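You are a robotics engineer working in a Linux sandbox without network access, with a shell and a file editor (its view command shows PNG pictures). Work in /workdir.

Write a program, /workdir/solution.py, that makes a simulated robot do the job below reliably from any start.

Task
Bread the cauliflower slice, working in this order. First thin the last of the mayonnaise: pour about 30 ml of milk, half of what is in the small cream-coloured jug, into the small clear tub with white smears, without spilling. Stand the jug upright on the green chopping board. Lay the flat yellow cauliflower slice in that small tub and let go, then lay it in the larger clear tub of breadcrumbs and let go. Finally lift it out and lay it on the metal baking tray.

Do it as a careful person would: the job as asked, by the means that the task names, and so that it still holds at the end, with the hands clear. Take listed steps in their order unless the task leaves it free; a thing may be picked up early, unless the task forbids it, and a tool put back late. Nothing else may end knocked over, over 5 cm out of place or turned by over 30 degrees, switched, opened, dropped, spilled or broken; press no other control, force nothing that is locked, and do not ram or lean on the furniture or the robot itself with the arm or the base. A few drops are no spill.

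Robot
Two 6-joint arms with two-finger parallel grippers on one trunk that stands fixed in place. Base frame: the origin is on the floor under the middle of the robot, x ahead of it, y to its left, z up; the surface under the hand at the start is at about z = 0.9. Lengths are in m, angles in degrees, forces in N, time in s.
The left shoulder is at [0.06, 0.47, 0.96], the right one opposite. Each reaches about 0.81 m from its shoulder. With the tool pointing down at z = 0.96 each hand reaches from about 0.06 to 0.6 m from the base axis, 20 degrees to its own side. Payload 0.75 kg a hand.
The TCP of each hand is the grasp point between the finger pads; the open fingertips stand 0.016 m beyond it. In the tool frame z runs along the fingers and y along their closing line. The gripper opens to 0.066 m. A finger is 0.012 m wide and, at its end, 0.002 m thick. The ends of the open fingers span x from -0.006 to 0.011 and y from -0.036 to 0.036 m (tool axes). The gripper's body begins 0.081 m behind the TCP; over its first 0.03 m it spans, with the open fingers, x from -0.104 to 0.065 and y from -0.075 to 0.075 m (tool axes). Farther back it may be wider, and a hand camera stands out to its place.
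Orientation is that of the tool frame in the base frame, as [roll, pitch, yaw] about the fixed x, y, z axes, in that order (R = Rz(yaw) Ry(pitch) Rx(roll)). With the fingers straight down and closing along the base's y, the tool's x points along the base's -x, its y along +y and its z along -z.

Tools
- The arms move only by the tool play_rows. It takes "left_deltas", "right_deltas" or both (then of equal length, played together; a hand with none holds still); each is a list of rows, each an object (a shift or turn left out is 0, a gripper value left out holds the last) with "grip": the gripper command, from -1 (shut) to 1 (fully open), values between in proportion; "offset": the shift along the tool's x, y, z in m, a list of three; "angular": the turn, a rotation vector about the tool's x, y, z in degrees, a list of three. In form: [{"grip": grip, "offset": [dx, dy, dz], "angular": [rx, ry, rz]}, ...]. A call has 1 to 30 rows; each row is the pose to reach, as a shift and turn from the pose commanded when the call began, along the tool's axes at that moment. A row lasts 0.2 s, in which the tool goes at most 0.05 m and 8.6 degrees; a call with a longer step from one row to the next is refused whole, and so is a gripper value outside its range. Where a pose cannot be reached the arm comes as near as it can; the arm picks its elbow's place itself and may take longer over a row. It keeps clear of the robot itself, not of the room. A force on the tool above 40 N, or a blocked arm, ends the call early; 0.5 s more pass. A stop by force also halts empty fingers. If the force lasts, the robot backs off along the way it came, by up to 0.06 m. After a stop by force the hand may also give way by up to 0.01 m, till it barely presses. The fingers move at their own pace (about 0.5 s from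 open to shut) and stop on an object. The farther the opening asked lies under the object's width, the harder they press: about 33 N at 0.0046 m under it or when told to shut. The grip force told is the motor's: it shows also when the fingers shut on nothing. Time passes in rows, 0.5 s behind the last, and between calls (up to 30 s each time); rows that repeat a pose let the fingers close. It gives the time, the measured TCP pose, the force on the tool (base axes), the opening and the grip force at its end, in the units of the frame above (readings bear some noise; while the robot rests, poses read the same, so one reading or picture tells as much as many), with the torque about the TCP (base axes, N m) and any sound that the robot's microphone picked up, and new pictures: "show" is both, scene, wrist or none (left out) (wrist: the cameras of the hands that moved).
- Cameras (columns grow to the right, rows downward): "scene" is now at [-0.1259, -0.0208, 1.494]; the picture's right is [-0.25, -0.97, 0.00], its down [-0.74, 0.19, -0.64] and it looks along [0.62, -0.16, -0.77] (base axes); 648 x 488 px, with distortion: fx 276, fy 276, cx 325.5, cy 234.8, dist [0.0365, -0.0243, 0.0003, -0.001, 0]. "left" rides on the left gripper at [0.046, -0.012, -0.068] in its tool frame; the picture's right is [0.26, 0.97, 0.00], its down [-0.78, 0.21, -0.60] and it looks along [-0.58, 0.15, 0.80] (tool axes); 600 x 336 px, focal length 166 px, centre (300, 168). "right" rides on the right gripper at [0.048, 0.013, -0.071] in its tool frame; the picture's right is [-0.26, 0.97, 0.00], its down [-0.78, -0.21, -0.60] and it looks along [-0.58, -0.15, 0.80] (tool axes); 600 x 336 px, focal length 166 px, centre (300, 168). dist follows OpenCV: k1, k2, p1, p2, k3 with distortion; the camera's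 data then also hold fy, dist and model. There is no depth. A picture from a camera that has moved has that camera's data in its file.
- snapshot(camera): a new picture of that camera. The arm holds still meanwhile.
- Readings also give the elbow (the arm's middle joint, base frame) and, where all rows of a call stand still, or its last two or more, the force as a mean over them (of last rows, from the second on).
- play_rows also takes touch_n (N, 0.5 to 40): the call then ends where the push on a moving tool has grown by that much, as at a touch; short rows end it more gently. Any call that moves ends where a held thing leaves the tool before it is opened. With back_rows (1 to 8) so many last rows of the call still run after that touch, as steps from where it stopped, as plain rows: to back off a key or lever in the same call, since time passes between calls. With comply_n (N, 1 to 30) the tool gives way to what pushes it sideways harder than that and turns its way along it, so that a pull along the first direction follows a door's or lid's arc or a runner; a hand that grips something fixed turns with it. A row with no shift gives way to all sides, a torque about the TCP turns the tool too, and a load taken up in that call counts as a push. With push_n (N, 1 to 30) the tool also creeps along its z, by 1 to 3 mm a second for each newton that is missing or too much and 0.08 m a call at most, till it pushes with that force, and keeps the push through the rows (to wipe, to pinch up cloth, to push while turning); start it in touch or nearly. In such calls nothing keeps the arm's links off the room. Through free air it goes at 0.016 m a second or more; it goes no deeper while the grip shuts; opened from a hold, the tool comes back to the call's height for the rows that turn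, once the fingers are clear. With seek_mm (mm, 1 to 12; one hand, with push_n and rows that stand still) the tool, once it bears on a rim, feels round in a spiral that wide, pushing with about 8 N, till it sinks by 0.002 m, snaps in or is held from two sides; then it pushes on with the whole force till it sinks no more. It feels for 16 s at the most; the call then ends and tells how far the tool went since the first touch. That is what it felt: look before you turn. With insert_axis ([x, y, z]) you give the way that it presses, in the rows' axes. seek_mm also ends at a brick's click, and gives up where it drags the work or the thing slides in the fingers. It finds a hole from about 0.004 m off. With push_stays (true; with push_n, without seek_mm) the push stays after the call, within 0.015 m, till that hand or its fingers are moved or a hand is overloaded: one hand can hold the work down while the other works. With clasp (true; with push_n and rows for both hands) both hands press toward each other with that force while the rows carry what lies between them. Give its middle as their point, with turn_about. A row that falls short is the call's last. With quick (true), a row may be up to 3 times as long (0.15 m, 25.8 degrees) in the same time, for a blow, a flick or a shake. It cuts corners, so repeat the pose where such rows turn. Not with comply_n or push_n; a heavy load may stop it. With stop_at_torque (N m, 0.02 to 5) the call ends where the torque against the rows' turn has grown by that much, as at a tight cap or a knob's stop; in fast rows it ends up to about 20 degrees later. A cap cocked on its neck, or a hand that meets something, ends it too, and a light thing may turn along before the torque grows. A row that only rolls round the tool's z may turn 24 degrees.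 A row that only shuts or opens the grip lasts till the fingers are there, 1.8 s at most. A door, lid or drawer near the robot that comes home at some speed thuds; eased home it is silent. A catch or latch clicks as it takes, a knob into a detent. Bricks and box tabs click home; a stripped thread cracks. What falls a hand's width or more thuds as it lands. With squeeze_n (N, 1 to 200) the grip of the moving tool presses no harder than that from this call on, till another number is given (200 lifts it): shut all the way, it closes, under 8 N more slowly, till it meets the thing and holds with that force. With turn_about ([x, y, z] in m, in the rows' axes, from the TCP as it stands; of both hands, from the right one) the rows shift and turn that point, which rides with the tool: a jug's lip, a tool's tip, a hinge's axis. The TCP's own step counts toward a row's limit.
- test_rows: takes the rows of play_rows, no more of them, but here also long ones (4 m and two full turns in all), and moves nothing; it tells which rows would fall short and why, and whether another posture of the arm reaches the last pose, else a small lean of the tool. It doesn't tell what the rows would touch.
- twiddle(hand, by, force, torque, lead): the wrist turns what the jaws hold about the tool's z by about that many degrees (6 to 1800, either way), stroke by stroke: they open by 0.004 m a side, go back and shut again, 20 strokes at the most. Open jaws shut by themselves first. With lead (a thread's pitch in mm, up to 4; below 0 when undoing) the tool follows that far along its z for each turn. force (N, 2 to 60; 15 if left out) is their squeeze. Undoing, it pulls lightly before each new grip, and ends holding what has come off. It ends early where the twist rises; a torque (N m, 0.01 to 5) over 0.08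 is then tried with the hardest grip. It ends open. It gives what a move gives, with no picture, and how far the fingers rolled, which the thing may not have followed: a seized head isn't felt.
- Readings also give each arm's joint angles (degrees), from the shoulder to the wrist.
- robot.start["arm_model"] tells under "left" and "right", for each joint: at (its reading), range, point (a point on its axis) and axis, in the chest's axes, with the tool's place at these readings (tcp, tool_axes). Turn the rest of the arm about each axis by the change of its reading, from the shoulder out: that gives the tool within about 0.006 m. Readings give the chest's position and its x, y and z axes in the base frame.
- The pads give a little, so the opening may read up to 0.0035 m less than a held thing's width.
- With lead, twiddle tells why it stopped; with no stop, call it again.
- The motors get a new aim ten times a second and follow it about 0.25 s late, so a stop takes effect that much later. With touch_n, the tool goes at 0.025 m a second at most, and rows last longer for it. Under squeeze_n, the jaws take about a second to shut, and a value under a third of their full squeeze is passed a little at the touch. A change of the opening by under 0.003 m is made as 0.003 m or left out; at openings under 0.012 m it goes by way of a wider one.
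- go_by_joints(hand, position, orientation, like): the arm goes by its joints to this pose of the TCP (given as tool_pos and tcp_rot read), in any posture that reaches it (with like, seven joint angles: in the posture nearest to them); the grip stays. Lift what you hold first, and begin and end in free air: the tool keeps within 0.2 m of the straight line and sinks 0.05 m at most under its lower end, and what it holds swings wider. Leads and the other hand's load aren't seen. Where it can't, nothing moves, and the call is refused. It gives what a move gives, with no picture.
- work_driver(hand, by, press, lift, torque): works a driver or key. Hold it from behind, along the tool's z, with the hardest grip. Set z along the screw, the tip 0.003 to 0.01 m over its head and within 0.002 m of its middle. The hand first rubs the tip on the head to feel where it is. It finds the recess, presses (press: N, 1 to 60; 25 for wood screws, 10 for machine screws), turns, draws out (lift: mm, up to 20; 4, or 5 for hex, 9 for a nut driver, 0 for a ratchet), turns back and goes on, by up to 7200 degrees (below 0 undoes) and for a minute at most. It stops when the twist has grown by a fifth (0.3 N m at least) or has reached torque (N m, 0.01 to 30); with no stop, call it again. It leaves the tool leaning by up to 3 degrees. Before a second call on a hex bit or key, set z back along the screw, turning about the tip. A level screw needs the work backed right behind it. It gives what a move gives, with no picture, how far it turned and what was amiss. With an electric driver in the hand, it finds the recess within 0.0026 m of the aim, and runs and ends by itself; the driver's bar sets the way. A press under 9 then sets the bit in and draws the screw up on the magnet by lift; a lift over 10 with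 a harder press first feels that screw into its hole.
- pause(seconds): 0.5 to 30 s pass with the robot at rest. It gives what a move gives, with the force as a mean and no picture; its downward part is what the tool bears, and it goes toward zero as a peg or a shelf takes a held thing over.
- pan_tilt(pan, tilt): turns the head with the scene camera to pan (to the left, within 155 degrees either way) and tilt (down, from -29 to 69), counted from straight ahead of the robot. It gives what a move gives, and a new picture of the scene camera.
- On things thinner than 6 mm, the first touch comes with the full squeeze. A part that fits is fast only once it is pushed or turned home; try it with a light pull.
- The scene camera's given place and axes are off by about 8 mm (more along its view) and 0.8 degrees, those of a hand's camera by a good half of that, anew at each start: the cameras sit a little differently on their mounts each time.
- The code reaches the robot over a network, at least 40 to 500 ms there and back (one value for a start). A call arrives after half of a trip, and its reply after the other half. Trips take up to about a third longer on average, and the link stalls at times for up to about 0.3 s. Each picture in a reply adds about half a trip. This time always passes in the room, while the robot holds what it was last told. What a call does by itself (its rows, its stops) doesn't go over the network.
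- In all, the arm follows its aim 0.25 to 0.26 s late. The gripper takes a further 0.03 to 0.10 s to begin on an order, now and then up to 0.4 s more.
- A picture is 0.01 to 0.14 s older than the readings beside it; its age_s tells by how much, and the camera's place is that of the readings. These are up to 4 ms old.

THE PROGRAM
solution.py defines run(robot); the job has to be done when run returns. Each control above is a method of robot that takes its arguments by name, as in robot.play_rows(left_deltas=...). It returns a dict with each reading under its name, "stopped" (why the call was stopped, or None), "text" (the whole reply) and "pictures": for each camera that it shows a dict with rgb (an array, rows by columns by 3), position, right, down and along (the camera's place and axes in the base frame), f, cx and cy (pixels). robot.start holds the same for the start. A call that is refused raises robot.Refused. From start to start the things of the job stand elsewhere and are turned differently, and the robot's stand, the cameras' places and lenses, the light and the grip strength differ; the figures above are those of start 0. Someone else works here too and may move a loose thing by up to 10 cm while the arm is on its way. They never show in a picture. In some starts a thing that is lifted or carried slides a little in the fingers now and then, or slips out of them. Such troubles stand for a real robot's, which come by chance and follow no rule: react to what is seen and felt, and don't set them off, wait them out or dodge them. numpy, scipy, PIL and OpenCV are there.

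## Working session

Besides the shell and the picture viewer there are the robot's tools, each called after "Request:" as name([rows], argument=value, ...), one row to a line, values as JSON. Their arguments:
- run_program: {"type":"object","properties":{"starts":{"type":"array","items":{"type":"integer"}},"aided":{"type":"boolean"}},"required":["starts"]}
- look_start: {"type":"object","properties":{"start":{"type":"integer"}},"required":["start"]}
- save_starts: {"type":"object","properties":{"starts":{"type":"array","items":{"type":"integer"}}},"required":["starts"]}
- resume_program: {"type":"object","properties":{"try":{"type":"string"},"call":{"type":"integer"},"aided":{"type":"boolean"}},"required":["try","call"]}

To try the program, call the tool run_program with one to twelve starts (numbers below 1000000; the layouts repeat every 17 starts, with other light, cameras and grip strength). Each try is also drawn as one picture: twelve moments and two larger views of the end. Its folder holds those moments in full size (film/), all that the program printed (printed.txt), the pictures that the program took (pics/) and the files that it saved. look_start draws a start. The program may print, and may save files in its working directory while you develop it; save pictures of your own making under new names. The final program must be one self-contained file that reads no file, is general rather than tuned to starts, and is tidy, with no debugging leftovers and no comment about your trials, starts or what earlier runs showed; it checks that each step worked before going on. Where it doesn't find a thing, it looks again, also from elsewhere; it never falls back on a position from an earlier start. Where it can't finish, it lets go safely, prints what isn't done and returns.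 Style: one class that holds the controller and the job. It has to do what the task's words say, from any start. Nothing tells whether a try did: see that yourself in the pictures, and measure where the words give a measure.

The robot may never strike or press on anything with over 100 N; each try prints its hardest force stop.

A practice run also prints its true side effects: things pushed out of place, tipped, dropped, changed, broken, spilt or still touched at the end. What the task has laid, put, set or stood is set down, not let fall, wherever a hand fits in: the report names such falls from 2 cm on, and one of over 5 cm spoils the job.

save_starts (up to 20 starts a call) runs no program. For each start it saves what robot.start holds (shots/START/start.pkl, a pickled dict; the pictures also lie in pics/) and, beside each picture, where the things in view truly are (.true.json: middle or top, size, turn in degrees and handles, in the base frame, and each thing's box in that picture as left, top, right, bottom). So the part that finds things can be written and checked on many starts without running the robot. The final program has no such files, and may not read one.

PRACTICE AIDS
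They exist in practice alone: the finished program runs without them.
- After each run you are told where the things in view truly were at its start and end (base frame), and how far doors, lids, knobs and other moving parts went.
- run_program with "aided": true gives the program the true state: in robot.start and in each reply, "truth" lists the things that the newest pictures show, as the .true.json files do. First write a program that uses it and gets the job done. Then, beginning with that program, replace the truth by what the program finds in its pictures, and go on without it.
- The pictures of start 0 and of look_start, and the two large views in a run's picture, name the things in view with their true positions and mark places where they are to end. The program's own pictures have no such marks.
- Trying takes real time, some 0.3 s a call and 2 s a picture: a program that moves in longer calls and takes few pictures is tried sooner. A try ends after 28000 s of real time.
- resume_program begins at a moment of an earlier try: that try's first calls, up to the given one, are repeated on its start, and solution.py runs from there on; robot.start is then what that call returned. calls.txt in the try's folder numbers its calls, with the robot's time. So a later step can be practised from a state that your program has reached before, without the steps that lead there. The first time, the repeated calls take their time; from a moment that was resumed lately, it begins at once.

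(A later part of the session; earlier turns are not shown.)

```bash
cd /workdir && cat p0.py
```

```text
"""Bread a cauliflower slice: thin the mayonnaise with milk, then dip, crumb and tray the slice."""
from contextlib import suppress
from types import SimpleNamespace as Record

import cv2
import numpy as np
from scipy.interpolate import CubicSpline
from scipy.ndimage import (gaussian_filter1d, grey_closing, grey_opening, map_coordinates, maximum_filter,
                           maximum_filter1d, minimum_filter)
from scipy.optimize import least_squares
from scipy.spatial.transform import Rotation

COUNTER = 0.9
UP = np.array([0.0, 0.0, 1.0])
OPEN = 0.066
JOINTS = [0, 1, 3, 4, 5, 6]
LEAST_OPENING = {"jug": 0.05, "slice": 0.042}
PARKED = np.array([-30, -20, 90, 0, 108, 0.0])
LOOKOUTS = np.array([[57, 22, 55, -4, 99, 46], [40, 6, 76, 0, 97, -30], [9, -4, 87, 2, 106, 9],
                     [48, 4, 75, 12, 92, -50], [25, 0, 85, 0, 100, 60], [70, 15, 65, 0, 100, 0.0]])
DOWNWARD = np.array([20, 70, 0, 90.0])
PAD = np.array([0.0025, 0, 0.003])
PINCH = np.array([0.0025, 0, 0.01])
POUR_HEADING = 172
DOSE = 30
TILT_STEP = 1.0
TILTS = np.array([55, 60, 64, 68, 70, 72, 74, 76, 78, 80, 82, 84, 86, 90, 100])
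KEPT = np.array([166, 141, 119, 96.5, 86, 75.5, 65.5, 56, 46.5, 38, 30, 22.5, 16, 9.5, 1])


# ---------------------------------------------------------------- geometry

def unit(v):
    v = np.asarray(v, float)
    return v / np.maximum(np.linalg.norm(v, axis=-1, keepdims=True), 1e-12)


def turn(vector):
    """Rotation matrix of a rotation vector in radians."""
    return cv2.Rodrigues(np.asarray(vector, float))[0]


def turn_vector(matrix):
    return Rotation.from_matrix(matrix).as_rotvec()


def yawed(degrees):
    return turn(np.radians(degrees) * UP)


def wrap(degrees, period=360.0):
    return (degrees + period / 2) % period - period / 2


def heading(v):
    return float(np.degrees(np.arctan2(v[1], v[0])))


def tool_axes(azimuth, pitch):
    """Tool frame that points toward `azimuth`, `pitch` below the level, and closes level."""
    return yawed(azimuth) @ turn([0, np.radians(90 + pitch), 0])


def read_arm(start, hand):
    """An arm's joints and tool in the base frame."""
    model, chest = start["arm_model"][hand], np.array(start["chest axes"]).T
    origin = np.array(start["chest position"])
    return Record(zero=np.array(model["at"])[JOINTS], limits=np.array(model["range"])[JOINTS],
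                  axes=unit(np.array(model["axis"])[JOINTS] @ chest.T),
                  points=np.array(model["point"])[JOINTS] @ chest.T + origin,
                  tcp=chest @ model["tcp"] + origin,
                  frame=Rotation.from_matrix(chest @ np.array(model["tool_axes"]).T).as_matrix())


def forward(arm, q):
    """TCP, tool axes, and each joint's axis and point, at the joint angles q."""
    R, t = np.eye(3), np.zeros(3)
    axes, points = np.empty((6, 3)), np.empty((6, 3))
    for i in range(6):
        axes[i], points[i] = R @ arm.axes[i], R @ arm.points[i] + t
        R = R @ turn(arm.axes[i] * np.radians(q[i] - arm.zero[i]))
        t = points[i] - R @ arm.points[i]
    return R @ arm.tcp + t, R @ arm.frame, axes, points


def inverse(arm, p, R, q):
    """Joint angles near q that give the pose, and how far off it they stay."""
    q = np.array(q, float)
    for _ in range(40):
        tcp, frame, axes, points = forward(arm, q)
        error = np.r_[p - tcp, 0.2 * turn_vector(R @ frame.T)]
        if np.linalg.norm(error) < 3e-5:
            break
        J = np.r_[np.cross(axes, tcp - points).T, 0.2 * axes.T]
        step = np.degrees(np.linalg.solve(J.T @ J + 1e-5 * np.eye(6), J.T @ error))
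        q = np.clip(q + step * min(1, 20 / np.abs(step).max()), *arm.limits.T)
    return q, np.linalg.norm(error)


# ---------------------------------------------------------------- cameras

def camera(picture):
    axes = np.array([picture["right"], picture["down"], picture["along"]], float).T
    return Record(rgb=np.asarray(picture["rgb"]), p=np.array(picture["position"], float),
                  R=Rotation.from_matrix(axes).as_matrix(),
                  f=np.array([picture["f"], picture.get("fy", picture["f"])], float),
                  c=np.array([picture["cx"], picture["cy"]], float) - 0.5,
                  dist=np.array(picture.get("dist", np.zeros(5)), float),
                  free=np.ones(np.shape(picture["rgb"])[:2], np.float32))


def placed(cam, p, R):
    return Record(**{**vars(cam), "p": p, "R": R})


def nudged(cam, change):
    """The camera shifted and turned a little along its own axes."""
    return placed(cam, cam.p + cam.R @ change[:3], cam.R @ turn(change[3:6]))


def project(cam, points):
    local = (np.asarray(points, float) - cam.p) @ cam.R
    depth = np.maximum(local[..., 2], 1e-3)
    x, y = local[..., 0] / depth, local[..., 1] / depth
    if cam.dist.any():
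        k1, k2, p1, p2, k3 = cam.dist
        r = np.minimum(x * x + y * y, 2.5)
        gain = 1 + r * (k1 + r * (k2 + r * k3))
        x, y = (x * gain + 2 * p1 * x * y + p2 * (r + 2 * x * x),
                y * gain + 2 * p2 * x * y + p1 * (r + 2 * y * y))
    return np.stack([x, y], -1) * cam.f + cam.c


def on_level(cam, pixels, z):
    """Where the pixels' rays meet the level plane at height z."""
    flat = (np.asarray(pixels, float) - cam.c) / cam.f
    if cam.dist.any():
        flat = cv2.undistortPoints(flat.reshape(-1, 1, 2), np.eye(3), cam.dist).reshape(flat.shape)
    rays = np.concatenate([flat, np.ones(flat.shape[:-1] + (1,))], -1) @ cam.R.T
    return cam.p + rays * ((z - cam.p[2]) / rays[..., 2:])


def in_view(cam, pixels, margin=2):
    size = np.array(cam.rgb.shape[1::-1])
    return np.all((pixels > margin) & (pixels < size - 1 - margin), axis=-1)


def sample(image, pixels):
    return map_coordinates(image, [pixels[..., 1], pixels[..., 0]], order=1, mode="nearest")


def plan_view(cam, low, high, z, step):
    """The picture redrawn on a level grid (rows along x), what of it is seen, and the grid."""
    x, y = np.meshgrid(np.arange(low[0], high[0], step), np.arange(low[1], high[1], step),
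                       indexing="ij")
    grid = np.stack([x, y, np.full_like(x, z)], -1)
    pixels = project(cam, grid).astype(np.float32)
    rgb = cv2.remap(cam.rgb, pixels[..., 0], pixels[..., 1], cv2.INTER_LINEAR)
    return rgb.astype(np.float32), in_view(cam, pixels, 1) & (sample(cam.free, pixels) > 0.5), grid


def blur(image, sigma):
    return cv2.GaussianBlur(np.asarray(image, np.float32), (0, 0), sigma)


def grain(cam, low, high, step):
    """The counter's speckle in plan view, evened out in contrast."""
    rgb, seen, grid = plan_view(cam, low, high, COUNTER, step)
    light = np.log(rgb.mean(2) + 10)
    speckle = blur(light, 0.0016 / step) - blur(light, 0.005 / step)
    speckle /= np.sqrt(blur(speckle ** 2, 0.008 / step) + 0.012 ** 2)
    smooth = blur(rgb, 0.003 / step)
    seen &= (smooth.mean(2) > 45) & (np.ptp(smooth, axis=2) < 0.28 * smooth.max(2))
    seen &= np.linalg.norm(grid - cam.p, axis=-1) < 3 * (cam.p[2] - COUNTER)
    return (speckle * seen).astype(np.float32), seen, grid


def match_counter(cam, scene, reach):
    """Pixels of the hand's and of the scene camera that show the same spots of the counter."""
    step, half = 0.0015, 14
    radius = int(reach / step)
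    size = 1.6 * (cam.p[2] - COUNTER) + reach + 0.03
    ours, seen, grid = grain(cam, cam.p - size, cam.p + size, step)
    theirs = grain(scene, cam.p - size, cam.p + size, step)[0]
    whole = cv2.blur(seen.astype(np.float32), (2 * half + 1,) * 2) > 0.85
    edge, pairs = half + radius, []
    for i in range(edge, len(ours) - edge, 14):
        for j in range(edge, ours.shape[1] - edge, 14):
            if not whole[i, j]:
                continue
            fit = cv2.matchTemplate(theirs[i - edge:i + edge + 1, j - edge:j + edge + 1],
                                    ours[i - half:i + half + 1, j - half:j + half + 1], cv2.TM_CCORR)
            a, b = np.unravel_index(fit.argmax(), fit.shape)
            if fit[a, b] > 0.33 * (2 * half + 1) ** 2 and 0 < min(a, b) and max(a, b) < 2 * radius:
                shift = np.array([a + summit(fit[a - 1:a + 2, b]), b + summit(fit[a, b - 1:b + 2]), radius])
                pairs.append([grid[i, j], grid[i, j] + (shift - radius) * step])
    if len(pairs) < 12:
        return None
    pairs = np.array(pairs)
    agree = cv2.findHomography(pairs[:, 0, :2] * 1000, pairs[:, 1, :2] * 1000, cv2.RANSAC, 1.2)[1]
    if agree is None or agree.sum() < 12:
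        return None
    pairs = pairs[agree.ravel() > 0]
    pairs = pairs[::len(pairs) // 80 + 1]
    return project(cam, pairs[:, 0]), project(scene, pairs[:, 1])


def summit(three):
    """Offset of a parabola's top from the middle of three values."""
    return 0.5 * (three[0] - three[2]) / min(three[0] - 2 * three[1] + three[2], -1e-9)


def outward(cam, points, normals):
    """Pixels of outline points, and the directions in the picture across the outline."""
    local = (points - cam.p) @ cam.R
    across = normals @ cam.R
    across = across - local * ((across * local).sum(-1) / (local * local).sum(-1))[..., None]
    return project(cam, points), unit(across[..., :2])


def find_edges(image, pixels, across, reach):
    """The steepest fall of the image near each pixel along `across`: its place and height."""
    offsets = np.arange(-reach - 0.75, reach + 0.76, 0.25)
    values = sample(image, pixels[:, None] + offsets[:, None] * across[:, None])
    fall = values[:, :-6] - values[:, 6:]
    best = (fall * (1 - 0.3 * (offsets[3:-3] / reach) ** 2)).argmax(1)
    return pixels + offsets[best + 3, None] * across, fall[np.arange(len(best)), best]


# ---------------------------------------------------------------- shapes

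FINGER = np.array([[-0.0023, 0, 0.016], [0.0073, 0, 0.016], [0.0073, 0.003, 0.016], [0.0145, 0.0165, -0.018],
                   [0.018, 0.034, -0.036], [0.02, 0.04, -0.05], [-0.027, 0.04, -0.066], [-0.027, 0.006, -0.05]])
HAND = np.array([[x, 0.075, -0.081] for x in (-0.104, 0.065)] + [[0.02, 0.073, -0.05], [0.015, 0.047, -0.018]])


def finger_outline(opening):
    """Points of both fingertips' outline as the hand's camera sees it, with inward normals."""
    points, normals = [], []
    for side in (1, -1):
        y = side * opening / 2
        edges = [([-0.0034, y + side * 0.0003, 0.013], [-0.0184, y + side * 0.0044, -0.029], 12),
                 ([-0.0007, y, 0.016], [0.0057, y, 0.016], 5),
                 ([0.0077, y + side * 0.0037, 0.014], [0.0124, y + side * 0.0126, -0.008], 10)]
        for start, end, count in edges:
            inward = np.cross(np.subtract(end, start), np.subtract(start, [0.05, 0.013, -0.071]))
            inward *= np.sign(inward @ (np.array([0.001, y + side * 0.002, 0.006]) - start))
            points.append(np.linspace(start, end, count))
            normals.append(np.tile(unit(inward), (count, 1)))
    return np.vstack(points), np.vstack(normals)


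JUG_HEIGHTS = np.array([0, 0.008, 0.02, 0.028, 0.035, 0.042, 0.05, 0.062, 0.072, 0.082, 0.091, 0.1])
JUG_RADII = np.array([272, 304, 341, 364, 376, 373, 356, 328, 305, 294, 300, 308]) * 1e-4
JUG_WALL = np.c_[JUG_RADII, 0 * JUG_RADII, JUG_HEIGHTS]
JUG_NECK = np.array([0, 0, 0.083])
SPOUT = 0.0077
HANDLE = np.array([[0.0353, 0.0826], [0.0466, 0.0868], [0.0624, 0.0824], [0.0712, 0.0704],
                   [0.0705, 0.0567], [0.059, 0.0393], [0.0438, 0.0295]])
HANDLE_BAR = np.array([0.0038, 0.0073])


def jug_radius(z, angle=0.0):
    """Outer radius of the jug at height z; the handle is at angle 0, the spout opposite."""
    spout = np.exp(-(wrap(np.degrees(angle) + 180) / 20) ** 2) * np.clip((z - 0.076) / 0.024, 0, 1)
    return np.interp(z, JUG_HEIGHTS, JUG_RADII) + SPOUT * spout


def jug_outline(eye):
    """Points of the jug's outline as seen from `eye`, and their normals, all in the jug's frame."""
    def surface(z, a):
        return np.stack([jug_radius(z, a) * np.cos(a), jug_radius(z, a) * np.sin(a), z + 0 * a], -1)

    z = np.linspace(0.004, 0.096, 20)
    slope = (jug_radius(z + 0.004) - jug_radius(z - 0.004)) / 0.008
    half = np.arccos(np.clip((jug_radius(z) + slope * (eye[2] - z)) / np.hypot(*eye[:2]), -1, 1))
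    points, normals = [], []
    for a in np.arctan2(eye[1], eye[0]) + np.array([half, -half]):
        points.append(surface(z, a))
        normals.append(np.c_[np.cos(a), np.sin(a), -slope])
    a = np.linspace(0, 2 * np.pi, 32, endpoint=False)
    for level, side in ((0.0, -1), (0.1, 1)):
        ring = surface(level, a)
        normal = np.cross(surface(level, a + 0.05) - surface(level, a - 0.05), ring - eye)
        points.append(ring)
        normals.append(normal * np.sign((normal * (unit(ring * [1, 1, 0]) + side * UP)).sum(1))[:, None])
    curve = CubicSpline(np.linspace(0, 1, len(HANDLE)), np.insert(HANDLE, 1, 0, axis=1))
    share = np.linspace(0.03, 0.97, 22)
    middle, along = curve(share), unit(curve(share, 1))
    normal = unit(np.cross(along, middle - eye))
    bar = HANDLE_BAR[[0, 1, 0]]
    for side in (1, -1):
        points.append(middle + side * bar * unit(bar * normal))
        normals.append(side * normal)
    return np.vstack(points), unit(np.vstack(normals))


def against_body(eye, points):
    """Which points of the jug have its body before or behind them."""
    line = points[:, None] + np.linspace(-0.1, 0.1, 51)[:, None] * unit(eye - points)[:, None]
    z = line[..., 2]
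    return ((np.abs(z - 0.05) < 0.0495) & (np.linalg.norm(line[..., :2], axis=-1) < jug_radius(z) - 0.001)).any(1)


def edge_profiles(cam, pixels, across, offsets):
    """How much each pixel, shifted by the offsets along `across`, looks like a plain thing's edge."""
    image = cam.rgb.astype(np.float32)
    rows = pixels[:, None] + offsets[:, None] * across[:, None]
    values = sum(cv2.remap(image, (rows + t * across[:, None, ::-1] * [1, -1]).astype(np.float32), None,
                           cv2.INTER_LINEAR) for t in (-1.5, 0, 1.5)) / 3
    fall = -gaussian_filter1d(values, 2.5, axis=1, order=1, mode="nearest") * 10
    size = np.linalg.norm(fall, axis=2) * np.where(fall.sum(2) > 0, 1, 0.6)
    return size / (maximum_filter1d(size, 13, axis=1) + 0.08 * (values.mean(2) + 30))


def fit_jug(cams, pose_of, guess, spread, reaches=(10, 5, 3)):
    """Fit the parameters of pose_of to the jug's outline; gives them and how well it fits (0 to 1)."""
    def outline(cam, x):
        p, R = pose_of(x)
        points, normals = jug_outline((cam.p - p) @ R)
        return outward(cam, points @ R.T + p, normals @ R.T) + (points,)

    x, random = np.array(guess, float), np.random.default_rng(0)
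    for reach in reaches:
        offsets = np.arange(-reach, reach + 0.1, 0.25)
        profiles, slopes = [], []
        for cam in cams:
            pixels, across, points = outline(cam, x)
            p, R = pose_of(x)
            clear = in_view(cam, pixels, 3) & (sample(cam.free, pixels) > 0.5)
            eye = (cam.p - p) @ R
            clear &= ~against_body(eye, points) & (np.linalg.norm(points - eye, axis=1) > 0.045)
            moved = [((outline(cam, x + 0.01 * d)[0] - pixels) * across).sum(1) * 100 for d in np.diag(spread)]
            slopes.append(np.array(moved).T[clear])
            profiles.append(edge_profiles(cam, pixels, across, offsets)[clear])
        profiles, slopes = np.vstack(profiles), np.vstack(slopes)
        if len(slopes) < 20:
            return x, 0.0
        soft = gaussian_filter1d(profiles, 0.4 * reach, axis=1)
        soft[:, [0, -1]] = soft.mean()

        def score(shifts, table=soft, caution=0.25):
            columns = np.clip(np.round((shifts @ slopes.T + reach) * 4).astype(int), 0, len(offsets) - 1)
            return (table[np.arange(len(slopes)), columns].sum(-1)
                    - caution * ((shifts + (x - guess) / spread) ** 2).sum(-1))

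        cover = np.linalg.inv(slopes.T @ slopes / len(slopes) / (0.3 * reach) ** 2 + np.eye(len(x)))
        shifts = random.multivariate_normal(0 * x, cover, 3000) * random.random((3000, 1)) * 1.5
        shifts = shifts[np.argsort(-score(shifts))[:24]]
        for size in np.geomspace(0.4, 0.03, 14):
            steps = random.multivariate_normal(0 * x, cover, (24, 20)) * size * (np.arange(20) > 0)[:, None]
            shifts += steps[np.arange(24), score(shifts[:, None] + steps).argmax(1)]
        best = shifts[score(shifts).argmax()]
        x = x + best * spread
    return x, score(best, profiles, 0) / len(slopes)


def standing(x, z=COUNTER):
    """Pose of an upright thing from x, y, yaw and, where given, an error of height."""
    return np.array([x[0], x[1], z + sum(x[3:])]), yawed(x[2])
```

```bash
cd /workdir && cat p0b.py
```

```text
# ---------------------------------------------------------------- finding things

BOARD = Record(size=(0.15, 0.1), power=12, z=COUNTER + 0.007)
TRAY = Record(size=(0.195, 0.135), power=12, z=COUNTER + 0.012)
BELLY = Record(size=(0.042, 0.035), power=2, z=COUNTER + 0.04)
SLICE = Record(size=(0.057, 0.029), power=4, z=COUNTER + 0.012)
SMALL_TUB = Record(size=(0.076, 0.075), power=2.55, z=COUNTER + 0.038)
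POOL = Record(size=(0.0575, 0.057), power=2.55, z=COUNTER + 0.005)
CRUMB_TUB = Record(size=(0.1005, 0.1074), power=2.55, z=COUNTER + 0.051)
CRUMBS = Record(size=(0.077, 0.08), power=2.55, z=COUNTER + 0.007)
WORK = np.array([[0.12, -0.85], [0.98, 0.62]])


def beyond(shape, offsets):
    """How far points, given in a flat shape's own axes, lie outside its outline."""
    u = np.abs(offsets[..., :2]) / shape.size + 1e-6
    level = (u ** shape.power).sum(-1) ** (1 / shape.power)
    return (level - 1) / np.linalg.norm((u / level[..., None]) ** (shape.power - 1) / shape.size, axis=-1)


def outside(shape, place, points):
    """The same for points in the base frame and the shape at place = (x, y, yaw)."""
    return beyond(shape, (np.asarray(points)[..., :2] - place[:2]) @ yawed(place[2])[:2, :2])


def tones(cam, area, z, step):
    """Plan view as lightness, yellowness and redness against the counter's grey."""
    rgb, seen, grid = plan_view(cam, *area, z, step)
    red, green, blue = np.moveaxis(blur(rgb, 0.0015 / step) / cam.grey, 2, 0)
    light = (red + green + blue) / 3 + 0.1
    return Record(light=light, yellow=((red + green) / 2 - blue) / light, red=(red - green) / light,
                  seen=seen, grid=grid, step=step)


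def search(plan, pitch, *layers):
    """The place (x, y, yaw) that scores best, and the score.

    A layer is (evidence, shape, bands). Each band (from, to, weight) along the shape's outline
    adds its mean evidence times its weight.
    """
    half = int(max(np.hypot(*shape.size) + 0.03 for _, shape, _ in layers) / plan.step)
    offsets = (np.stack(np.mgrid[:2 * half + 1, :2 * half + 1], -1) - half) * plan.step

    def best(yaw):
        scores = 0
        for evidence, shape, bands in layers:
            distance, template = outside(shape, (0, 0, yaw), offsets), 0
            for low, high, weight in bands:
                band = np.clip(np.minimum(distance - low, high - distance) / plan.step + 0.5, 0, 1)
                template = template + band * weight / band.sum()
            scores = scores + cv2.matchTemplate(np.pad(evidence, half).astype(np.float32),
                                                template.astype(np.float32), cv2.TM_CCORR)
        i, j = np.add(np.unravel_index(scores[1:-1, 1:-1].argmax(), np.subtract(scores.shape, 2)), 1)
        shift = np.array([summit(scores[i - 1:i + 2, j]), summit(scores[i, j - 1:j + 2])])
        return np.r_[plan.grid[i, j, :2] + np.clip(shift, -1, 1) * plan.step, yaw], scores[i, j]

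    yaw = max(np.arange(0, 180, pitch), key=lambda yaw: best(yaw)[1])
    for span in (0.6 * pitch, 0.25 * pitch):
        yaw += span * np.clip(summit([best(yaw + k * span)[1] for k in (-1, 0, 1)]), -1, 1)
    return best(yaw)


def ramp(values, low, high):
    return np.clip((values - low) / (high - low), 0, 1)


def around(place, radius):
    return np.array([place[:2] - radius, place[:2] + radius])


def see_board(cams, area):
    plan = tones(cams[0], area, BOARD.z, 0.004)
    green = ramp(plan.yellow, 0.1, 0.2) * ramp(plan.red, 0.09, 0.05)
    green = np.where(plan.seen & (plan.light > 0.55), green, 0.4)
    return search(plan, 10, (green, BOARD, [(-0.06, 0, 1), (0, 0.02, -0.8)]))


def see_tray(cams, area):
    plan = tones(cams[0], area, TRAY.z, 0.004)
    plain = (plan.light > 0.5) & (plan.light < 1.15) & plan.seen
    brown = np.where(plain, blur(plan.yellow + plan.red, 0.8), 1)
    stains = ramp(brown - minimum_filter(blur(brown, 1.2), 15), 0.07, 0.11) * (brown < 0.45)
    return search(plan, 10, (grey_closing(stains, 11), TRAY, [(-0.12, 0, 1), (0, 0.03, -0.5)]))


def see_slice(cams, area, z=SLICE.z):
    plan = tones(cams[0], area, z, 0.001 if np.ptp(area, axis=0).max() < 0.25 else 0.003)
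    near = int(0.015 / plan.step)
    golden = ramp(maximum_filter(blur(plan.red, near / 5), 2 * near), 0.03, 0.07)
    golden *= ramp(maximum_filter(plan.light, near), 0.8, 1.1) * ramp(plan.red - 0.6 * plan.yellow, 0.08, 0)
    fits = []
    for least in (0.13, 0.23):
        yellow = np.where(plan.seen, ramp(plan.yellow, least, least + 0.14) * golden, 0.4)
        fits.append(search(plan, 12, (yellow, SLICE, [(-0.02, 0, 1), (0, 0.012, -1)])))
    return max(fits, key=lambda fit: fit[1])


def rim_layer(cams, area, shape):
    """A clear tub shows by its rim: a pale, bluish ridge."""
    ridges, views = 0, 0
    for cam in cams:
        plan = tones(cam, area, shape.z, 0.002)
        glint = np.log(plan.light) - 2 * plan.yellow
        clear = minimum_filter(plan.seen & (plan.light > 0.5) & (plan.yellow < 0.2), 7)
        ridges = ridges + np.clip((glint - blur(glint, 4)) / 0.06, -1, 1) * clear
        views = views + clear
    bands = [(-0.008, -0.002, 0.6), (0.001, 0.007, -0.3), (-0.017, -0.011, -0.3)]
    return plan, (ridges / np.maximum(views, 1), shape, bands)


def see_small_tub(cams, area):
    """The small tub: a rim, and under it the pool of milk once there is one."""
    plan = tones(cams[0], area, POOL.z, 0.002)
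    plain = plan.seen & (plan.light > 0.6) & (plan.yellow < 0.15)
    white = np.where(plain, ramp(grey_opening(plan.light, 5), 1.5, 1.8), 0.3)
    return search(plan, 12, rim_layer(cams, area, SMALL_TUB)[1],
                  (white, POOL, [(-0.03, -0.001, 0.5), (0.002, 0.012, -0.5)]))


def see_crumb_tub(cams, area):
    """The large tub: a bright, grainy, yellowish heap with a rim over it."""
    plan = tones(cams[0], area, CRUMBS.z, 0.003)
    bright = grey_closing(plan.light, 5)
    grainy = ramp(bright, 1.2, 1.45) * ramp(maximum_filter(bright - plan.light, 7), 0.04, 0.12) * plan.seen
    grainy *= ramp(grey_closing(plan.yellow, 5), -0.02, 0.05)
    fits = []
    for _ in range(3):
        heap, score = search(plan, 30, (grainy, CRUMBS, [(-0.05, 0, 1), (0.005, 0.025, -1)]))
        grainy = grainy * (outside(CRUMBS, heap, plan.grid) > 0)
        close, layer = rim_layer(cams, around(heap, 0.15), CRUMB_TUB)
        place, rim = search(close, 12, layer)
        fits.append((place, rim + max(score, 0) / 2 * (np.linalg.norm(place[:2] - heap[:2]) < 0.03)))
        if fits[-1][1] > 0.75:
            break
    return max(fits, key=lambda fit: fit[1])


def see_jug(cams, area):
    """Try the jug's outline on the brightest plain patches."""
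    plan = tones(cams[0], area, BELLY.z, 0.003)
    cream = ramp(grey_opening(plan.light, 7), 1.25, 1.55) * (plan.yellow < 0.25) * plan.seen
    fits = []
    for _ in range(3):
        patch = search(plan, 30, (cream, BELLY, [(-0.03, 0, 1), (0.004, 0.02, -0.6)]))[0]
        cream = cream * (outside(BELLY, patch, plan.grid) > 0.02)
        fits += [fit_jug(cams, standing, np.r_[patch[:2], yaw], np.array([0.015, 0.015, 35]))
                 for yaw in (0, 90, 180, -90)]
        if max(fit[1] for fit in fits) > 0.65:
            break
    return max(fits, key=lambda fit: fit[1])


def tub_floor(cam, tub):
    """Lightness of the spots on the small tub's floor."""
    plan = tones(cam, around(tub, 0.05), COUNTER + 0.004, 0.002)
    return plan.light[np.linalg.norm(plan.grid[..., :2] - tub[:2], axis=-1) < 0.045]


FINDERS = {"jug": (see_jug, 0.68), "small tub": (see_small_tub, 0.5), "crumb tub": (see_crumb_tub, 0.6),
           "board": (see_board, 0.55), "tray": (see_tray, 0.55), "slice": (see_slice, 0.55)}
```

```bash
cd /workdir && cat p1.py
```

```text
class Cook:
    """The controller and the job. The right arm does the work; the left one keeps out of the way."""

    def __init__(self, robot):
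        self.robot = robot
        self.now = robot.start
        self.arm = read_arm(robot.start, "right")
        self.shoulder = self.arm.points[1]
        self.aim = self.joints()
        self.way = np.zeros(6)          # the direction in which each joint moved last
        self.drag = np.zeros((2, 6))    # lag that was learnt, for either direction
        self.error = np.zeros(18)       # joint offsets, arm's foot, fingers, hand camera
        self.scene_error = np.zeros(6)
        self.map = self.mount = self.hand_grey = None
        self.views, self.fingers = [], []
        self.places = {}
        self.holds = self.held = None   # the name of the held thing, its pose in the tool's frame
        self.first_drop = None

    # ------------------------------------------------------------ the arm

    def read_pose(self):
        return (np.array(self.now["right_tool_pos"]),
                Rotation.from_euler("xyz", self.now["right_tcp_rot"], degrees=True).as_matrix())

    def joints(self):
        """The joint angles as read, made finer by the reading of the tool's pose."""
        return inverse(self.arm, *self.read_pose(), np.array(self.now["right_joint angles"])[JOINTS])[0]

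    def pose(self, q=None, error=None):
        """Where the tool truly is."""
        error = self.error if error is None else error
        p, R = forward(self.arm, (self.joints() if q is None else q) + error[:6])[:2]
        return p + error[6:9] + R @ error[9:12], R

    def solve(self, p, R, q):
        """Joint readings near q at which the tool truly has this pose, or None."""
        q, miss = inverse(self.arm, p - self.error[6:9] - R @ self.error[9:12], R, q + self.error[:6])
        q = q - self.error[:6]
        inside = np.all(np.abs(q - self.arm.limits.mean(1)) < np.ptp(self.arm.limits, axis=1) / 2 - 4)
        return q if miss < 3e-4 and inside and q[2] > 14 else None

    def trace(self, poses, q=None, step=0.02, angle=4.0):
        """Joint path from q straight through the poses, or None where the arm can't follow."""
        path, q = [], self.joints() if q is None else q
        p, R = self.pose(q)
        for goal, frame in poses:
            swing = turn_vector(frame @ R.T)
            count = int(max(np.linalg.norm(goal - p) / step, np.degrees(np.linalg.norm(swing)) / angle)) + 1
            for share in np.arange(1, count + 1) / count:
                after = self.solve(p + share * (goal - p), turn(share * swing) @ R, q)
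                if after is None or np.abs(after - q).max() > 22:
                    return None
                q = after
                path.append(q)
            p, R = goal, frame

    def lag(self, q, way):
        """How far friction and weight keep each joint from its aim when it has moved this way."""
        points = forward(self.arm, q)[3]
        reach = np.linalg.norm((points[5] - points[1])[:2])
        return np.where(way < 0, self.drag[0] + [0.1, 0.1 + 5 * reach, 1.0, 0, 0, 0],
                        self.drag[1] + [-0.1, 1.8 * reach - 0.7, 0.05, 0, 0, 0])

    def play(self, aims):
        """Send aims of the joints as rows; tells whether they ran to their end."""
        steps, last = [], self.aim
        for aim in aims:
            (p0, R0), (p1, R1) = forward(self.arm, last)[:2], forward(self.arm, aim)[:2]
            parts = int(max(np.linalg.norm(p1 - p0) / 0.04,
                            np.degrees(np.linalg.norm(turn_vector(R1 @ R0.T))) / 7.5)) + 1
            steps += [last + (aim - last) * k / parts for k in range(1, parts + 1)]
            last = aim
        for first in range(0, len(steps), 30):
            p0, R0 = forward(self.arm, self.aim)[:2]
            rows = []
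            for self.aim in steps[first:first + 30]:
                p, R = forward(self.arm, self.aim)[:2]
                rows.append({"offset": (R0.T @ (p - p0)).tolist(),
                             "angular": np.degrees(turn_vector(R0.T @ R)).tolist()})
            self.now = self.robot.play_rows(right_deltas=rows)
            if self.now["stopped"]:
                self.aim, self.way = self.joints(), np.zeros(6)
                self.note("STOP", self.now["stopped"], self.now["right_ft_force"], self.now["right_opening"], self.joints().round())
                self.check_hold()
                self.swing(self.joints())
                return False
            self.check_hold()
        return True

    def follow(self, path, free):
        """Run along a joint path, each joint aimed ahead by its lag, which it learns in free air."""
        last, aims, run = self.joints(), [], np.zeros(6)
        behind = last - self.aim
        for q in path:
            moving = np.abs(q - last) > 0.15
            way = np.where(moving, np.sign(q - last), self.way)
            run = np.where(way == self.way, run, 0) + moving * np.abs(q - last)
            self.way, last = way, np.where(moving, q, last)
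            behind = np.where(moving, self.lag(q, way), behind)
            behind[3:] = 0
            aims.append(q - behind)
        done = self.play(aims)
        if done and free:
            miss = np.clip(self.joints() - path[-1], -0.8, 0.8)
            for j in (1, 2):
                self.drag[int(self.way[j] > 0), j] += 0.5 * miss[j] * (run[j] > 1.5)
        return done

    def move(self, *poses, step=0.02, angle=4.0, within=None, free=True):
        """Go straight through the poses. In free air, friction alone can set off a stop: then go on slowly."""
        for _ in range(3):
            path = self.trace(poses, None, step, angle)
            if path is None:
                raise RuntimeError("a place that the arm needs is out of its reach")
            if self.follow(path, free) or not free:
                return self.settle(*poses[-1], within) if within else None
            at = self.pose()[0]
            detours = [np.linalg.norm(at - a[0]) + np.linalg.norm(at - b[0]) - np.linalg.norm(a[0] - b[0])
                       for a, b in zip([self.pose(path[0]), *poses], poses)]
            poses, step, angle = poses[np.argmin(detours):], step / 2, angle / 2
        raise RuntimeError("the arm is held up")

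    def settle(self, p, R, within):
        """Work shoulder and elbow onto the pose, and give the wrist the time to get there by itself."""
        for _ in range(10):
            q = self.joints()
            goal = self.solve(p, R, q)
            if goal is None:
                break
            miss = (goal - q) * [0, 1, 1, 0, 0, 0]
            self.note("  it", (goal - q).round(2), (q - self.aim).round(2), self.way[:3], np.round((self.pose()[0] - p) * 1000, 1))
            if np.linalg.norm(self.pose(q + miss)[0] - self.pose(q)[0]) < within:
                if np.abs(goal - q)[3:5].max() < 0.8:
                    break
                miss *= 0
            way = np.sign(miss) * (np.abs(miss) > 0.5 * np.abs(miss).max())
            aim = np.where(way == self.way, self.aim + miss, goal - self.lag(goal, way) - 0.4 * way)
            aim = np.where(way == 0, self.aim, aim)
            self.way = np.where(way == 0, self.way, way)
            self.play([aim])
        self.note("settled", _, np.round((self.pose()[0] - p) * 1000, 1))

    def swing(self, q):
        """Go through free air by the joints to the posture q."""
        if q is None:
            raise RuntimeError("a place that the arm needs is out of its reach")
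        p, R = forward(self.arm, q)[:2]
        self.now = self.robot.go_by_joints(
            hand="right", position=p.tolist(), like=np.insert(q, 2, 0).tolist(),
            orientation=Rotation.from_matrix(R).as_euler("xyz", degrees=True).tolist())
        stopped, self.way = self.now["stopped"], np.zeros(6)
        self.aim = self.joints() if stopped else inverse(self.arm, p, R, self.joints())[0]
        self.check_hold()
        if stopped:
            self.note("STOP", stopped, self.now["right_ft_force"], self.now["right_opening"], self.joints().round())
            raise RuntimeError("the arm is held up")

    def bend_wrist_down(self):
        """High over the counter, bring the wrist from its pouring side back to the usual one."""
        if self.joints()[4] < 0:
            self.rise()
            for bend in (-40, 40):
                self.swing(np.array([30, -10, 80, -75, bend, 75.0]))

    def rise(self, height=COUNTER + 0.17):
        """Lift the tool as it is turned, drawing it in where the arm is too short for that."""
        p, R = self.pose()
        inward = unit((self.shoulder - p) * [1, 1, 0])
        for draw in np.arange(0, 0.2, 0.02):
            goal = p + (height - p[2]) * UP + draw * inward
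            path = self.trace([(goal, R)])
            if p[2] < height - 0.01 and path is not None and path[-1][2] > 35:
                return self.move((goal, R), step=0.012)

    def grip(self, opening, rows=1, **options):
        row = {"grip": float(np.clip(2 * opening / OPEN - 1, -1, 1))}
        self.now = self.robot.play_rows(right_deltas=[row] * rows, **options)
        return self.now["right_opening"]

    def release(self, *openings):
        """Open step by step, first aiming the arm so that it neither presses nor lifts: else it would sink."""
        self.holds = None
        for opening in openings:
            q, self.way = self.joints(), np.zeros(6)
            self.play([q - 0.6 * self.lag(q, -np.ones(6)) - 0.4 * self.lag(q, np.ones(6))])
            self.note("eased", self.pose()[0][2].round(4), self.now["right_ft_force"])
            self.grip(opening, rows=2)
            self.note("opened", self.pose()[0][2].round(4), self.now["right_opening"])

    def take(self, name, p, R):
        """Note that the fingers hold this thing, which now has this pose."""
        at, frame = self.pose()
        self.holds, self.held = name, (frame.T @ (p - at), frame.T @ R)

    def held_pose(self):
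        p, R = self.pose()
        return p + R @ self.held[0], R @ self.held[1]

    def holding(self, p, R):
        """The tool's pose that gives the held thing this pose."""
        frame = R @ self.held[1].T
        return p - frame @ self.held[0], frame

    def check_hold(self):
        slipped = self.holds == "slice" and "left the tool" in str(self.now["stopped"])
        if slipped or self.holds and self.now["right_opening"] < LEAST_OPENING[self.holds]:
            name, self.holds = self.holds, None
            raise RuntimeError(f"the {name} is not in the fingers")

    # ------------------------------------------------------------ cameras and calibration

    def scene(self):
        cam = nudged(camera(self.robot.snapshot(camera="scene")["pictures"]["scene"]), self.scene_error)
        cam.grey = self.map.grey
        return cam

    def look(self, learn=False):
        """A picture of the hand's camera, in its true place. It can also improve the calibration."""
        cam = camera(self.robot.snapshot(camera="right")["pictures"]["right"])
        if self.mount is None:
            p, R = self.read_pose()
            self.mount = placed(cam, R.T @ (cam.p - p), R.T @ cam.R)
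        view = Record(cam=cam, q=self.joints(), opening=self.now["right_opening"])
        if learn:
            self.learn_from(view)
        cam = self.hand_camera(view)
        cam.free, cam.grey = self.beside_fingers(view), self.hand_grey
        return cam

    def learn_from(self, view):
        if len(self.fingers) < 4 and view.opening > OPEN - 0.002:
            self.find_fingers(view)
        before = self.error, self.scene_error
        for reach in 0.06, 0.009:
            view.pairs = match_counter(self.hand_camera(view), nudged(self.map, self.scene_error), reach)
            if view.pairs is None:
                self.note("no match", reach)
                self.error, self.scene_error = before
                return
            self.calibrate(self.views + [view])
        view.grey = [np.median(sample(blur(layer, 2), view.pairs[0])) for layer in cv2.split(view.cam.rgb)]
        self.views.append(view)
        self.hand_grey = np.median([view.grey for view in self.views], axis=0)

    def hand_camera(self, view, error=None):
        error = self.error if error is None else error
        p, R = self.pose(view.q, error)
        mount = nudged(self.mount, error[12:])
        return placed(view.cam, p + R @ mount.p, R @ mount.R)

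    def beside_fingers(self, view):
        """Mask of the picture's part that the fingers don't hide."""
        mount = nudged(self.mount, self.error[12:])
        free = np.ones(view.cam.rgb.shape[:2], np.uint8)
        for side in (1, -1):
            corners = FINGER.copy()
            corners[:, 1] = side * (corners[:, 1] + view.opening / 2)
            cv2.fillConvexPoly(free, cv2.convexHull(project(mount, corners).astype(np.int32)), 0)
        return cv2.erode(free, np.ones((7, 7), np.uint8)).astype(np.float32)

    def find_fingers(self, view):
        """Measure the fingertips' outline: it tells how the camera sits on the hand."""
        image = np.log(blur(view.cam.rgb.mean(2), 0.6) + 15)
        points, normals = finger_outline(view.opening)
        across = outward(self.mount, points, normals)[1]
        steps = np.arange(-0.015, 0.0151, 0.001)
        shifts = np.stack(np.meshgrid(steps, steps, steps), -1).reshape(-1, 1, 3)
        pixels = project(self.mount, points - shifts)
        contrast = sample(image, pixels - 2 * across) - sample(image, pixels + 2 * across)
        pixels = pixels[np.minimum(contrast, 0.5).mean(1).argmax()]
        edges, fall = find_edges(np.exp(image), pixels, across, 2.5)
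        good = fall > 15
        if good.mean() > 0.6:
            self.fingers.append((points[good], edges[good], across[good]))

    def calibrate(self, views):
        """Find the errors of the arm and the cameras that make all their pictures agree."""
        spread = np.r_[[2.5] * 6, 0.003, 0.003, 0.002, [0.002] * 3, [0.004] * 3, [0.008] * 3,
                       [0.008] * 3, [0.014] * 3]

        def misfit(x):
            scene, mount = nudged(self.map, x[18:]), nudged(self.mount, x[12:18])
            parts = [x / spread]
            for view in views:
                gap = (on_level(self.hand_camera(view, x[:18]), view.pairs[0], COUNTER)
                       - on_level(scene, view.pairs[1], COUNTER))
                parts.append(gap[:, :2].ravel() / 0.005)
            for points, edges, across in self.fingers:
                parts.append(((project(mount, points) - edges) * across).sum(1) / 0.6)
            return np.concatenate(parts)

        result = least_squares(misfit, np.r_[self.error, self.scene_error], x_scale=spread,
                               loss="soft_l1", max_nfev=12)
        self.error, self.scene_error = result.x[:18], result.x[18:]
        self.note("calib", len(views), len(views[-1].pairs[0]), len(self.fingers), np.round(result.x[:6], 1), np.round(result.x[6:15] * 1000, 1), np.round(result.x[18:21] * 1000, 1), np.round(np.sqrt(np.mean(result.fun ** 2)), 2))

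    def survey(self):
        """Clear the head's view, map the counter and calibrate the arm against that map."""
        self.now = self.robot.go_by_joints(hand="left", position=[0.29, 0.6, 1.18], orientation=[180, 0, -150])
        self.swing(PARKED)
        self.now = self.robot.pan_tilt(pan=-9, tilt=47)
        self.map = camera(self.now["pictures"]["scene"])
        rgb, seen, _ = plan_view(self.map, (0.22, -0.6), (0.52, 0.5), COUNTER, 0.003)
        self.map.grey = np.median(blur(rgb, 2)[seen], axis=0)
        if self.see("tray", [self.map]) is not None:
            pixels = np.moveaxis(np.indices(self.map.free.shape)[::-1], 0, -1)
            self.map.free *= outside(TRAY, self.places["tray"], on_level(self.map, pixels, TRAY.z)) > 0
        for q in LOOKOUTS:
            self.swing(q)
            self.look(learn=True)
            if len(self.views) >= 3:
                return
        raise RuntimeError("the cameras' pictures of the counter don't match")

    def see(self, name, cams, area=WORK, **options):
        """The place (x, y, yaw) of a thing in these pictures, or None."""
        finder, least = FINDERS[name]
        place, score = finder(cams, area, **options)
        self.note("see", name, place.round(3), round(float(score), 2))
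        unmoved = name in self.places and np.linalg.norm(place[:2] - self.places[name][:2]) < 0.015
        if score < least * (0.5 if unmoved and name != "jug" else 1):
            return None
        self.places[name] = place
        return place

    def find(self, name):
        """Where a thing is now. If need be, the arm swings aside and the hand's camera looks too."""
        place = self.see(name, [self.scene()])
        for waist in (10, 65, 35, 0 if self.holds else -25):
            if place is None:
                self.rise()
                self.swing(np.r_[waist, self.joints()[1:]])
                cams = [self.scene(), self.look()]
                place = self.see(name, cams)
                place = self.see(name, cams[::-1]) if place is None else place
        if place is None:
            raise RuntimeError(f"the {name} is nowhere to be seen")
        return place
```

```bash
cd /workdir && cat p2.py
```

```text
    # ------------------------------------------------------------ the jug

    def posture(self, p, R):
        """Joint angles for a pose with the wrist bent the usual way, or None."""
        radial = heading(p - self.shoulder)
        aside = wrap(heading(R[:, 2]) - radial)
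        bent = np.clip(2 * aside, -70, 70)
        q = self.solve(p, R, np.array([radial - 0.4 * aside, 20, 85, bent, 50, -1.2 * bent]))
        return q if q is not None and abs(aside) < 100 and q[4] > 10 else None

    def neck_grip(self, jug, azimuth):
        R = tool_axes(azimuth, 25)
        return standing(jug)[0] + JUG_NECK - R @ PAD, R

    def way_to_neck(self, jug):
        """The azimuth that suits the arm best, of those that keep the fingers off spout and handle."""
        options = []
        for azimuth in jug[2] + np.add.outer([0, 180], [-20, -10, 0, 10, 20]).ravel():
            q = self.posture(*self.neck_grip(jug, azimuth))
            if q is not None:
                options.append((abs(q[4] - 30) + max(45 - q[2], 0), azimuth))
        if not options:
            raise RuntimeError("the jug is out of the arm's reach")
        return min(options)[1]

    def look_at_jug(self):
        """Look at the jug from beside; gives its x, y, yaw and height over the counter."""
        jug = self.find("jug")
        self.bend_wrist_down()
        self.rise()
        radial = heading(jug[:2] - self.shoulder[:2])
        aside = wrap(jug[2] + 90 - radial, 180)
        for most, back in ((40, 0.13), (25, 0.18), (10, 0.22)):
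            azimuth = radial + np.clip(aside, -most, most)
            view = np.r_[jug[:2], COUNTER + 0.2] - yawed(azimuth) @ [back, 0, 0]
            q = self.posture(view, tool_axes(azimuth, 60))
            if q is not None:
                self.swing(q)
                wrist = self.look(learn=True)
                seen = self.see("jug", [self.scene(), wrist], around(jug, 0.18))
                if seen is not None:
                    return np.r_[seen, self.floor_under(seen) - COUNTER]
        raise RuntimeError("the jug is not where it was")

    def take_jug(self):
        """Measure the jug from nearer and nearer, take it by its neck and lift it."""
        self.grip(OPEN)
        jug = self.look_at_jug()
        azimuth = self.way_to_neck(jug)
        p, R = self.neck_grip(jug, azimuth)
        near = p - 0.12 * R[:, 2] + 0.05 * UP, tool_axes(azimuth, 42)
        if self.trace([near]) is None:
            self.swing(self.posture(near[0] + 0.05 * UP, near[1]))
        self.move(near)
        for back, shift, spin in ((0.12, 0.012, 5), (0.075, 0.005, 2), (0.045, 0.002, 1)):
            p, R = self.neck_grip(jug, azimuth)
            self.move((p - back * R[:, 2], R), step=0.012, within=0.0015 if back < 0.05 else None)
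            before = jug
            jug, fit = fit_jug([self.look()], standing, jug, np.array([shift, shift, spin, 0.002]))
            self.note("jug", jug.round(4), round(fit, 2))
            if fit < 0.55 or np.linalg.norm(jug[:2] - before[:2]) > 3 * shift:
                raise RuntimeError("the jug is not where it was")
        p, R = self.neck_grip(jug, azimuth)
        self.move((p, R), step=0.006, within=0.0015)
        self.note("at", ((self.pose()[0] - p) @ R * 1000).round(1), self.joints().round())
        self.grip(0, rows=4, squeeze_n=200)
        self.note("grip", self.now["right_opening"], self.now["right_grip_force"])
        if self.now["right_opening"] > 0.064:
            raise RuntimeError("the fingers missed the jug's neck")
        self.places["jug"] = jug[:3]
        self.take("jug", *standing(jug))
        self.check_hold()
        self.move((p + 0.07 * UP, R), step=0.008)

    def measure_held_jug(self):
        """Find how the jug lies in the fingers; tells whether it could be made out."""
        cam = self.look()
        (p, R), axes = self.held_pose(), self.pose()[1]

        def pose_of(x):
            frame = turn(axes @ np.radians(x[3:])) @ R
            return p + R @ (JUG_NECK + x[:3]) - frame @ JUG_NECK, frame

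        for slide in (0, -0.008, -0.016, -0.022):
            x, fit = fit_jug([cam], pose_of, np.array([0, 0, slide, 0, 0, 0]),
                             np.array([0.003, 0.002, 0.005, 1, 8, 1]), (20, 10, 5, 3))
            self.note("held", np.round(x[:3] * 1000, 1), np.round(x[3:], 1), round(fit, 2))
            if fit > 0.62:
                self.take("jug", *pose_of(x))
                return True
        return False

    def hold_jug(self):
        """Have the jug firmly in the hand. After a poor grip it is stood down again."""
        if self.holds != "jug":
            self.take_jug()
        seen = self.measure_held_jug()
        slid = np.linalg.norm(self.held[0] + self.held[1] @ JUG_NECK - PAD)
        if not seen or slid > 0.009 or self.held_pose()[1][2, 2] < np.cos(np.radians(10)):
            self.put_back()
            raise RuntimeError("the jug doesn't sit well in the fingers")

    def bend_wrist_left(self):
        """Swing the hand from right to left through the straight wrist: from there it can roll to pour."""
        if self.joints()[4] > 0:
            p, R = self.pose()
            aside = wrap(heading(R[:, 2]) - heading(p - self.shoulder))
            right, ahead, left = (yawed(angle - aside) @ R for angle in (-22, 0, 28))
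            if aside > -8:
                self.move((p, ahead @ turn([0, np.radians(18), 0])), angle=2)
            self.move((p, right), angle=2)
            q = self.joints()
            goal = self.solve(p, left, q * [1, 1, 1, 1, -1, 1])
            if goal is None:
                raise RuntimeError("a place that the arm needs is out of its reach")
            self.follow(np.linspace(q, goal, 16)[1:], free=True)
            self.note("flipped", q.round(), goal.round(), self.joints().round())
            self.aim = inverse(self.arm, *forward(self.arm, self.aim)[:2], self.joints())[0]
            if self.joints()[4] > 0:
                raise RuntimeError("the wrist doesn't swing over")

    def pouring(self, tub, tilt):
        """Tool pose with the jug's lip over the tub, and jug and hand just above the rim.

        The jug tilts toward the lower finger, so that its weight doesn't twist it in the grip.
        """
        lean = yawed(POUR_HEADING) @ turn([0, np.radians(tilt), 0])
        foot = np.r_[tub[:2], 0] - yawed(POUR_HEADING) @ [0.006, 0, 0] - lean @ JUG_WALL[-1]
        p, R = self.holding(foot, lean @ yawed(15 - heading(self.held[1][1])))
        lowest = min(foot[2] + (JUG_WALL @ lean[2]).min() - np.interp(tilt, (0, 50), (0.042, 0.022)),
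                     p[2] + (HAND @ R[2]).min() - 0.012)
        return p + (SMALL_TUB.z - lowest) * UP, R

    def jug_tilt(self):
        """How far the held jug leans the way it pours."""
        ahead, _, up = self.held_pose()[1][:, 2] @ yawed(POUR_HEADING)
        return np.degrees(np.arctan2(ahead, up))

    def tilt_jug(self, tub, tilt, **options):
        now = self.jug_tilt()
        tilts = np.linspace(now, tilt, int(abs(tilt - now) / 15) + 2)[1:]
        self.move(*[self.pouring(tub, t) for t in tilts], **options)

    def watch_tub(self, tub):
        """Lightness of the small tub's floor. The tub has to be under the jug's lip still."""
        scene = self.scene()
        place = self.see("small tub", [scene], around(tub, 0.19))
        floor = tub_floor(scene, tub)
        self.note("floor", round(self.jug_tilt(), 1), round(floor.mean(), 3), round(float(np.median(floor)), 2))
        if place is None or np.linalg.norm(place[:2] - tub[:2]) > 0.015:
            raise RuntimeError("the small tub is not where it was")
        return floor.mean()

    def tilt_to_first_drop(self, tub):
        """Tilt the jug little by little until the tub's floor grows lighter; gives the tilt at which it began."""
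        tilts, floors = [], []
        for tilt in np.arange(63, 92, TILT_STEP):
            self.move(self.pouring(tub, tilt), angle=0.4)
            tilts.append(self.jug_tilt())
            floors.append(self.watch_tub(tub))
            rise = floors / np.median(floors[-8:])
            if rise[-1] > 1.04:
                dry = np.flatnonzero(rise < 1.02)[-1]
                return np.interp(1.02, rise[dry:dry + 2], tilts[dry:dry + 2])
        raise RuntimeError("no milk comes out of the jug")

    def tilt_to_dose(self, tub):
        """The tilt of the first drop tells the fill, and from that follows the tilt that lets the dose out."""
        self.tilt_jug(tub, 50, step=0.01, angle=3, within=0.004)
        self.measure_held_jug()
        self.watch_tub(tub)
        self.tilt_jug(tub, 62, angle=1.5, within=0.004)
        self.first_drop = self.first_drop or self.tilt_to_first_drop(tub)
        fill = np.interp(self.first_drop, TILTS, KEPT)
        last = np.interp(fill - (0.75 * DOSE + 0.25 * fill / 2), KEPT[::-1], TILTS[::-1])
        self.note("first drop", round(self.first_drop, 1), "fill", round(fill), "last", round(last, 1))
        tilt = self.jug_tilt()
        while self.jug_tilt() < last - 0.4 and tilt < last + 3:
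            tilt += min(TILT_STEP, last - self.jug_tilt())
            self.move(self.pouring(tub, tilt), angle=0.4)
            self.watch_tub(tub)
        self.now = self.robot.pause(seconds=3)
        self.note("end tilt", round(self.jug_tilt(), 1))

    def pour_milk(self):
        self.hold_jug()
        self.bend_wrist_left()
        tub = self.find("small tub")
        self.move(self.pouring(tub, 0), step=0.012, angle=3)
        try:
            self.tilt_to_dose(tub)
        finally:
            self.tilt_jug(tub, min(self.jug_tilt(), 60), angle=3)
            self.now = self.robot.pause(seconds=1)
            self.tilt_jug(tub, 0, step=0.012, angle=3)
        self.note("pool", np.median(tub_floor(self.scene(), tub)).round(2))
        if np.median(tub_floor(self.scene(), self.find("small tub"))) < 1.45:
            self.first_drop = None
            raise RuntimeError("the milk doesn't cover the tub's floor")

    def jug_stand(self, board):
        """The place on the board that is best for the arm, well inside and away from the slice."""
        options, q = [], self.joints()
        for u in np.linspace(-0.11, 0.11, 12):
            for v in np.linspace(-0.06, 0.06, 7):
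                xy = board[:2] + yawed(board[2])[:2, :2] @ [u, v]
                room = min(-outside(BOARD, board, xy), 0.07)
                apart = min(np.linalg.norm(xy - self.places["slice"][:2]), 0.21)
                for turned in (12, 24, 36):
                    place = np.r_[xy, heading(xy - self.shoulder[:2]) + turned - heading(self.held[1][2])]
                    if np.linalg.norm(xy - self.shoulder[:2]) < 0.82:
                        low = self.solve(*self.holding(*standing(place, BOARD.z + 0.03)), q)
                        if low is not None:
                            ease = min(low[2], 50) + min(abs(low[4]), 24) / 2 - turned / 20
                            options.append((room + 0.6 * apart + 0.002 * ease, place))
        for _, place in sorted(options, key=lambda option: -option[0]):
            p, R = self.holding(*standing(place, BOARD.z))
            above = self.holding(*standing(np.r_[place[:2] + 0.03 * unit(self.shoulder[:2] - place[:2]), place[2]],
                                           BOARD.z + 0.06))
            if self.trace([above, (p + 0.03 * UP, R), (p, R), (p - 0.07 * R[:, 2], R)]) is not None:
                return place, above
        raise RuntimeError("the board is out of the arm's reach")

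    def carry_jug_to_board(self):
        if self.holds != "jug":
            self.hold_jug()
        self.bend_wrist_left()
        board = self.find("board")
        self.find("slice")
        place, above = self.jug_stand(board)
        self.note("stand", place.round(3), round(-outside(BOARD, board, place), 3))
        self.move(above, step=0.015, angle=3)
        self.measure_held_jug()
        board = self.see("board", [self.scene()], around(board, 0.3))
        if board is None or outside(BOARD, board, place) > -0.032:
            raise RuntimeError("the board is not where it was")
        self.set_jug_down(place, BOARD.z)

    def jug_on_board(self):
        """Swing the arm aside and see whether the jug stands upright and well within the board."""
        self.rise()
        self.swing(np.r_[10, self.joints()[1:]])
        return outside(BOARD, self.find("board"), self.find("jug")) < -0.025

    def stand_jug(self):
        if self.holds == "jug" or not self.jug_on_board():
            self.carry_jug_to_board()
            if not self.jug_on_board():
                raise RuntimeError("the jug doesn't stand on the board")

    def set_jug_down(self, place, z):
        """Lower the jug till it stands, open and draw the fingers back."""
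        p, R = self.holding(*standing(place, z))
        self.move((p + 0.02 * UP, R), step=0.008, within=0.003)
        self.move((p - 0.004 * UP, R), step=0.004, free=False)
        self.note("jug down", ((self.pose()[0] - p) * 1000).round(1), self.joints().round())
        if self.pose()[0][2] - p[2] > 0.012:
            raise RuntimeError("the jug doesn't come down")
        self.release(OPEN - 0.003, OPEN)
        p = p + 0.006 * UP
        self.move((p - 0.006 * R[:, 2], R), (p - 0.085 * R[:, 2], R), step=0.006)
```

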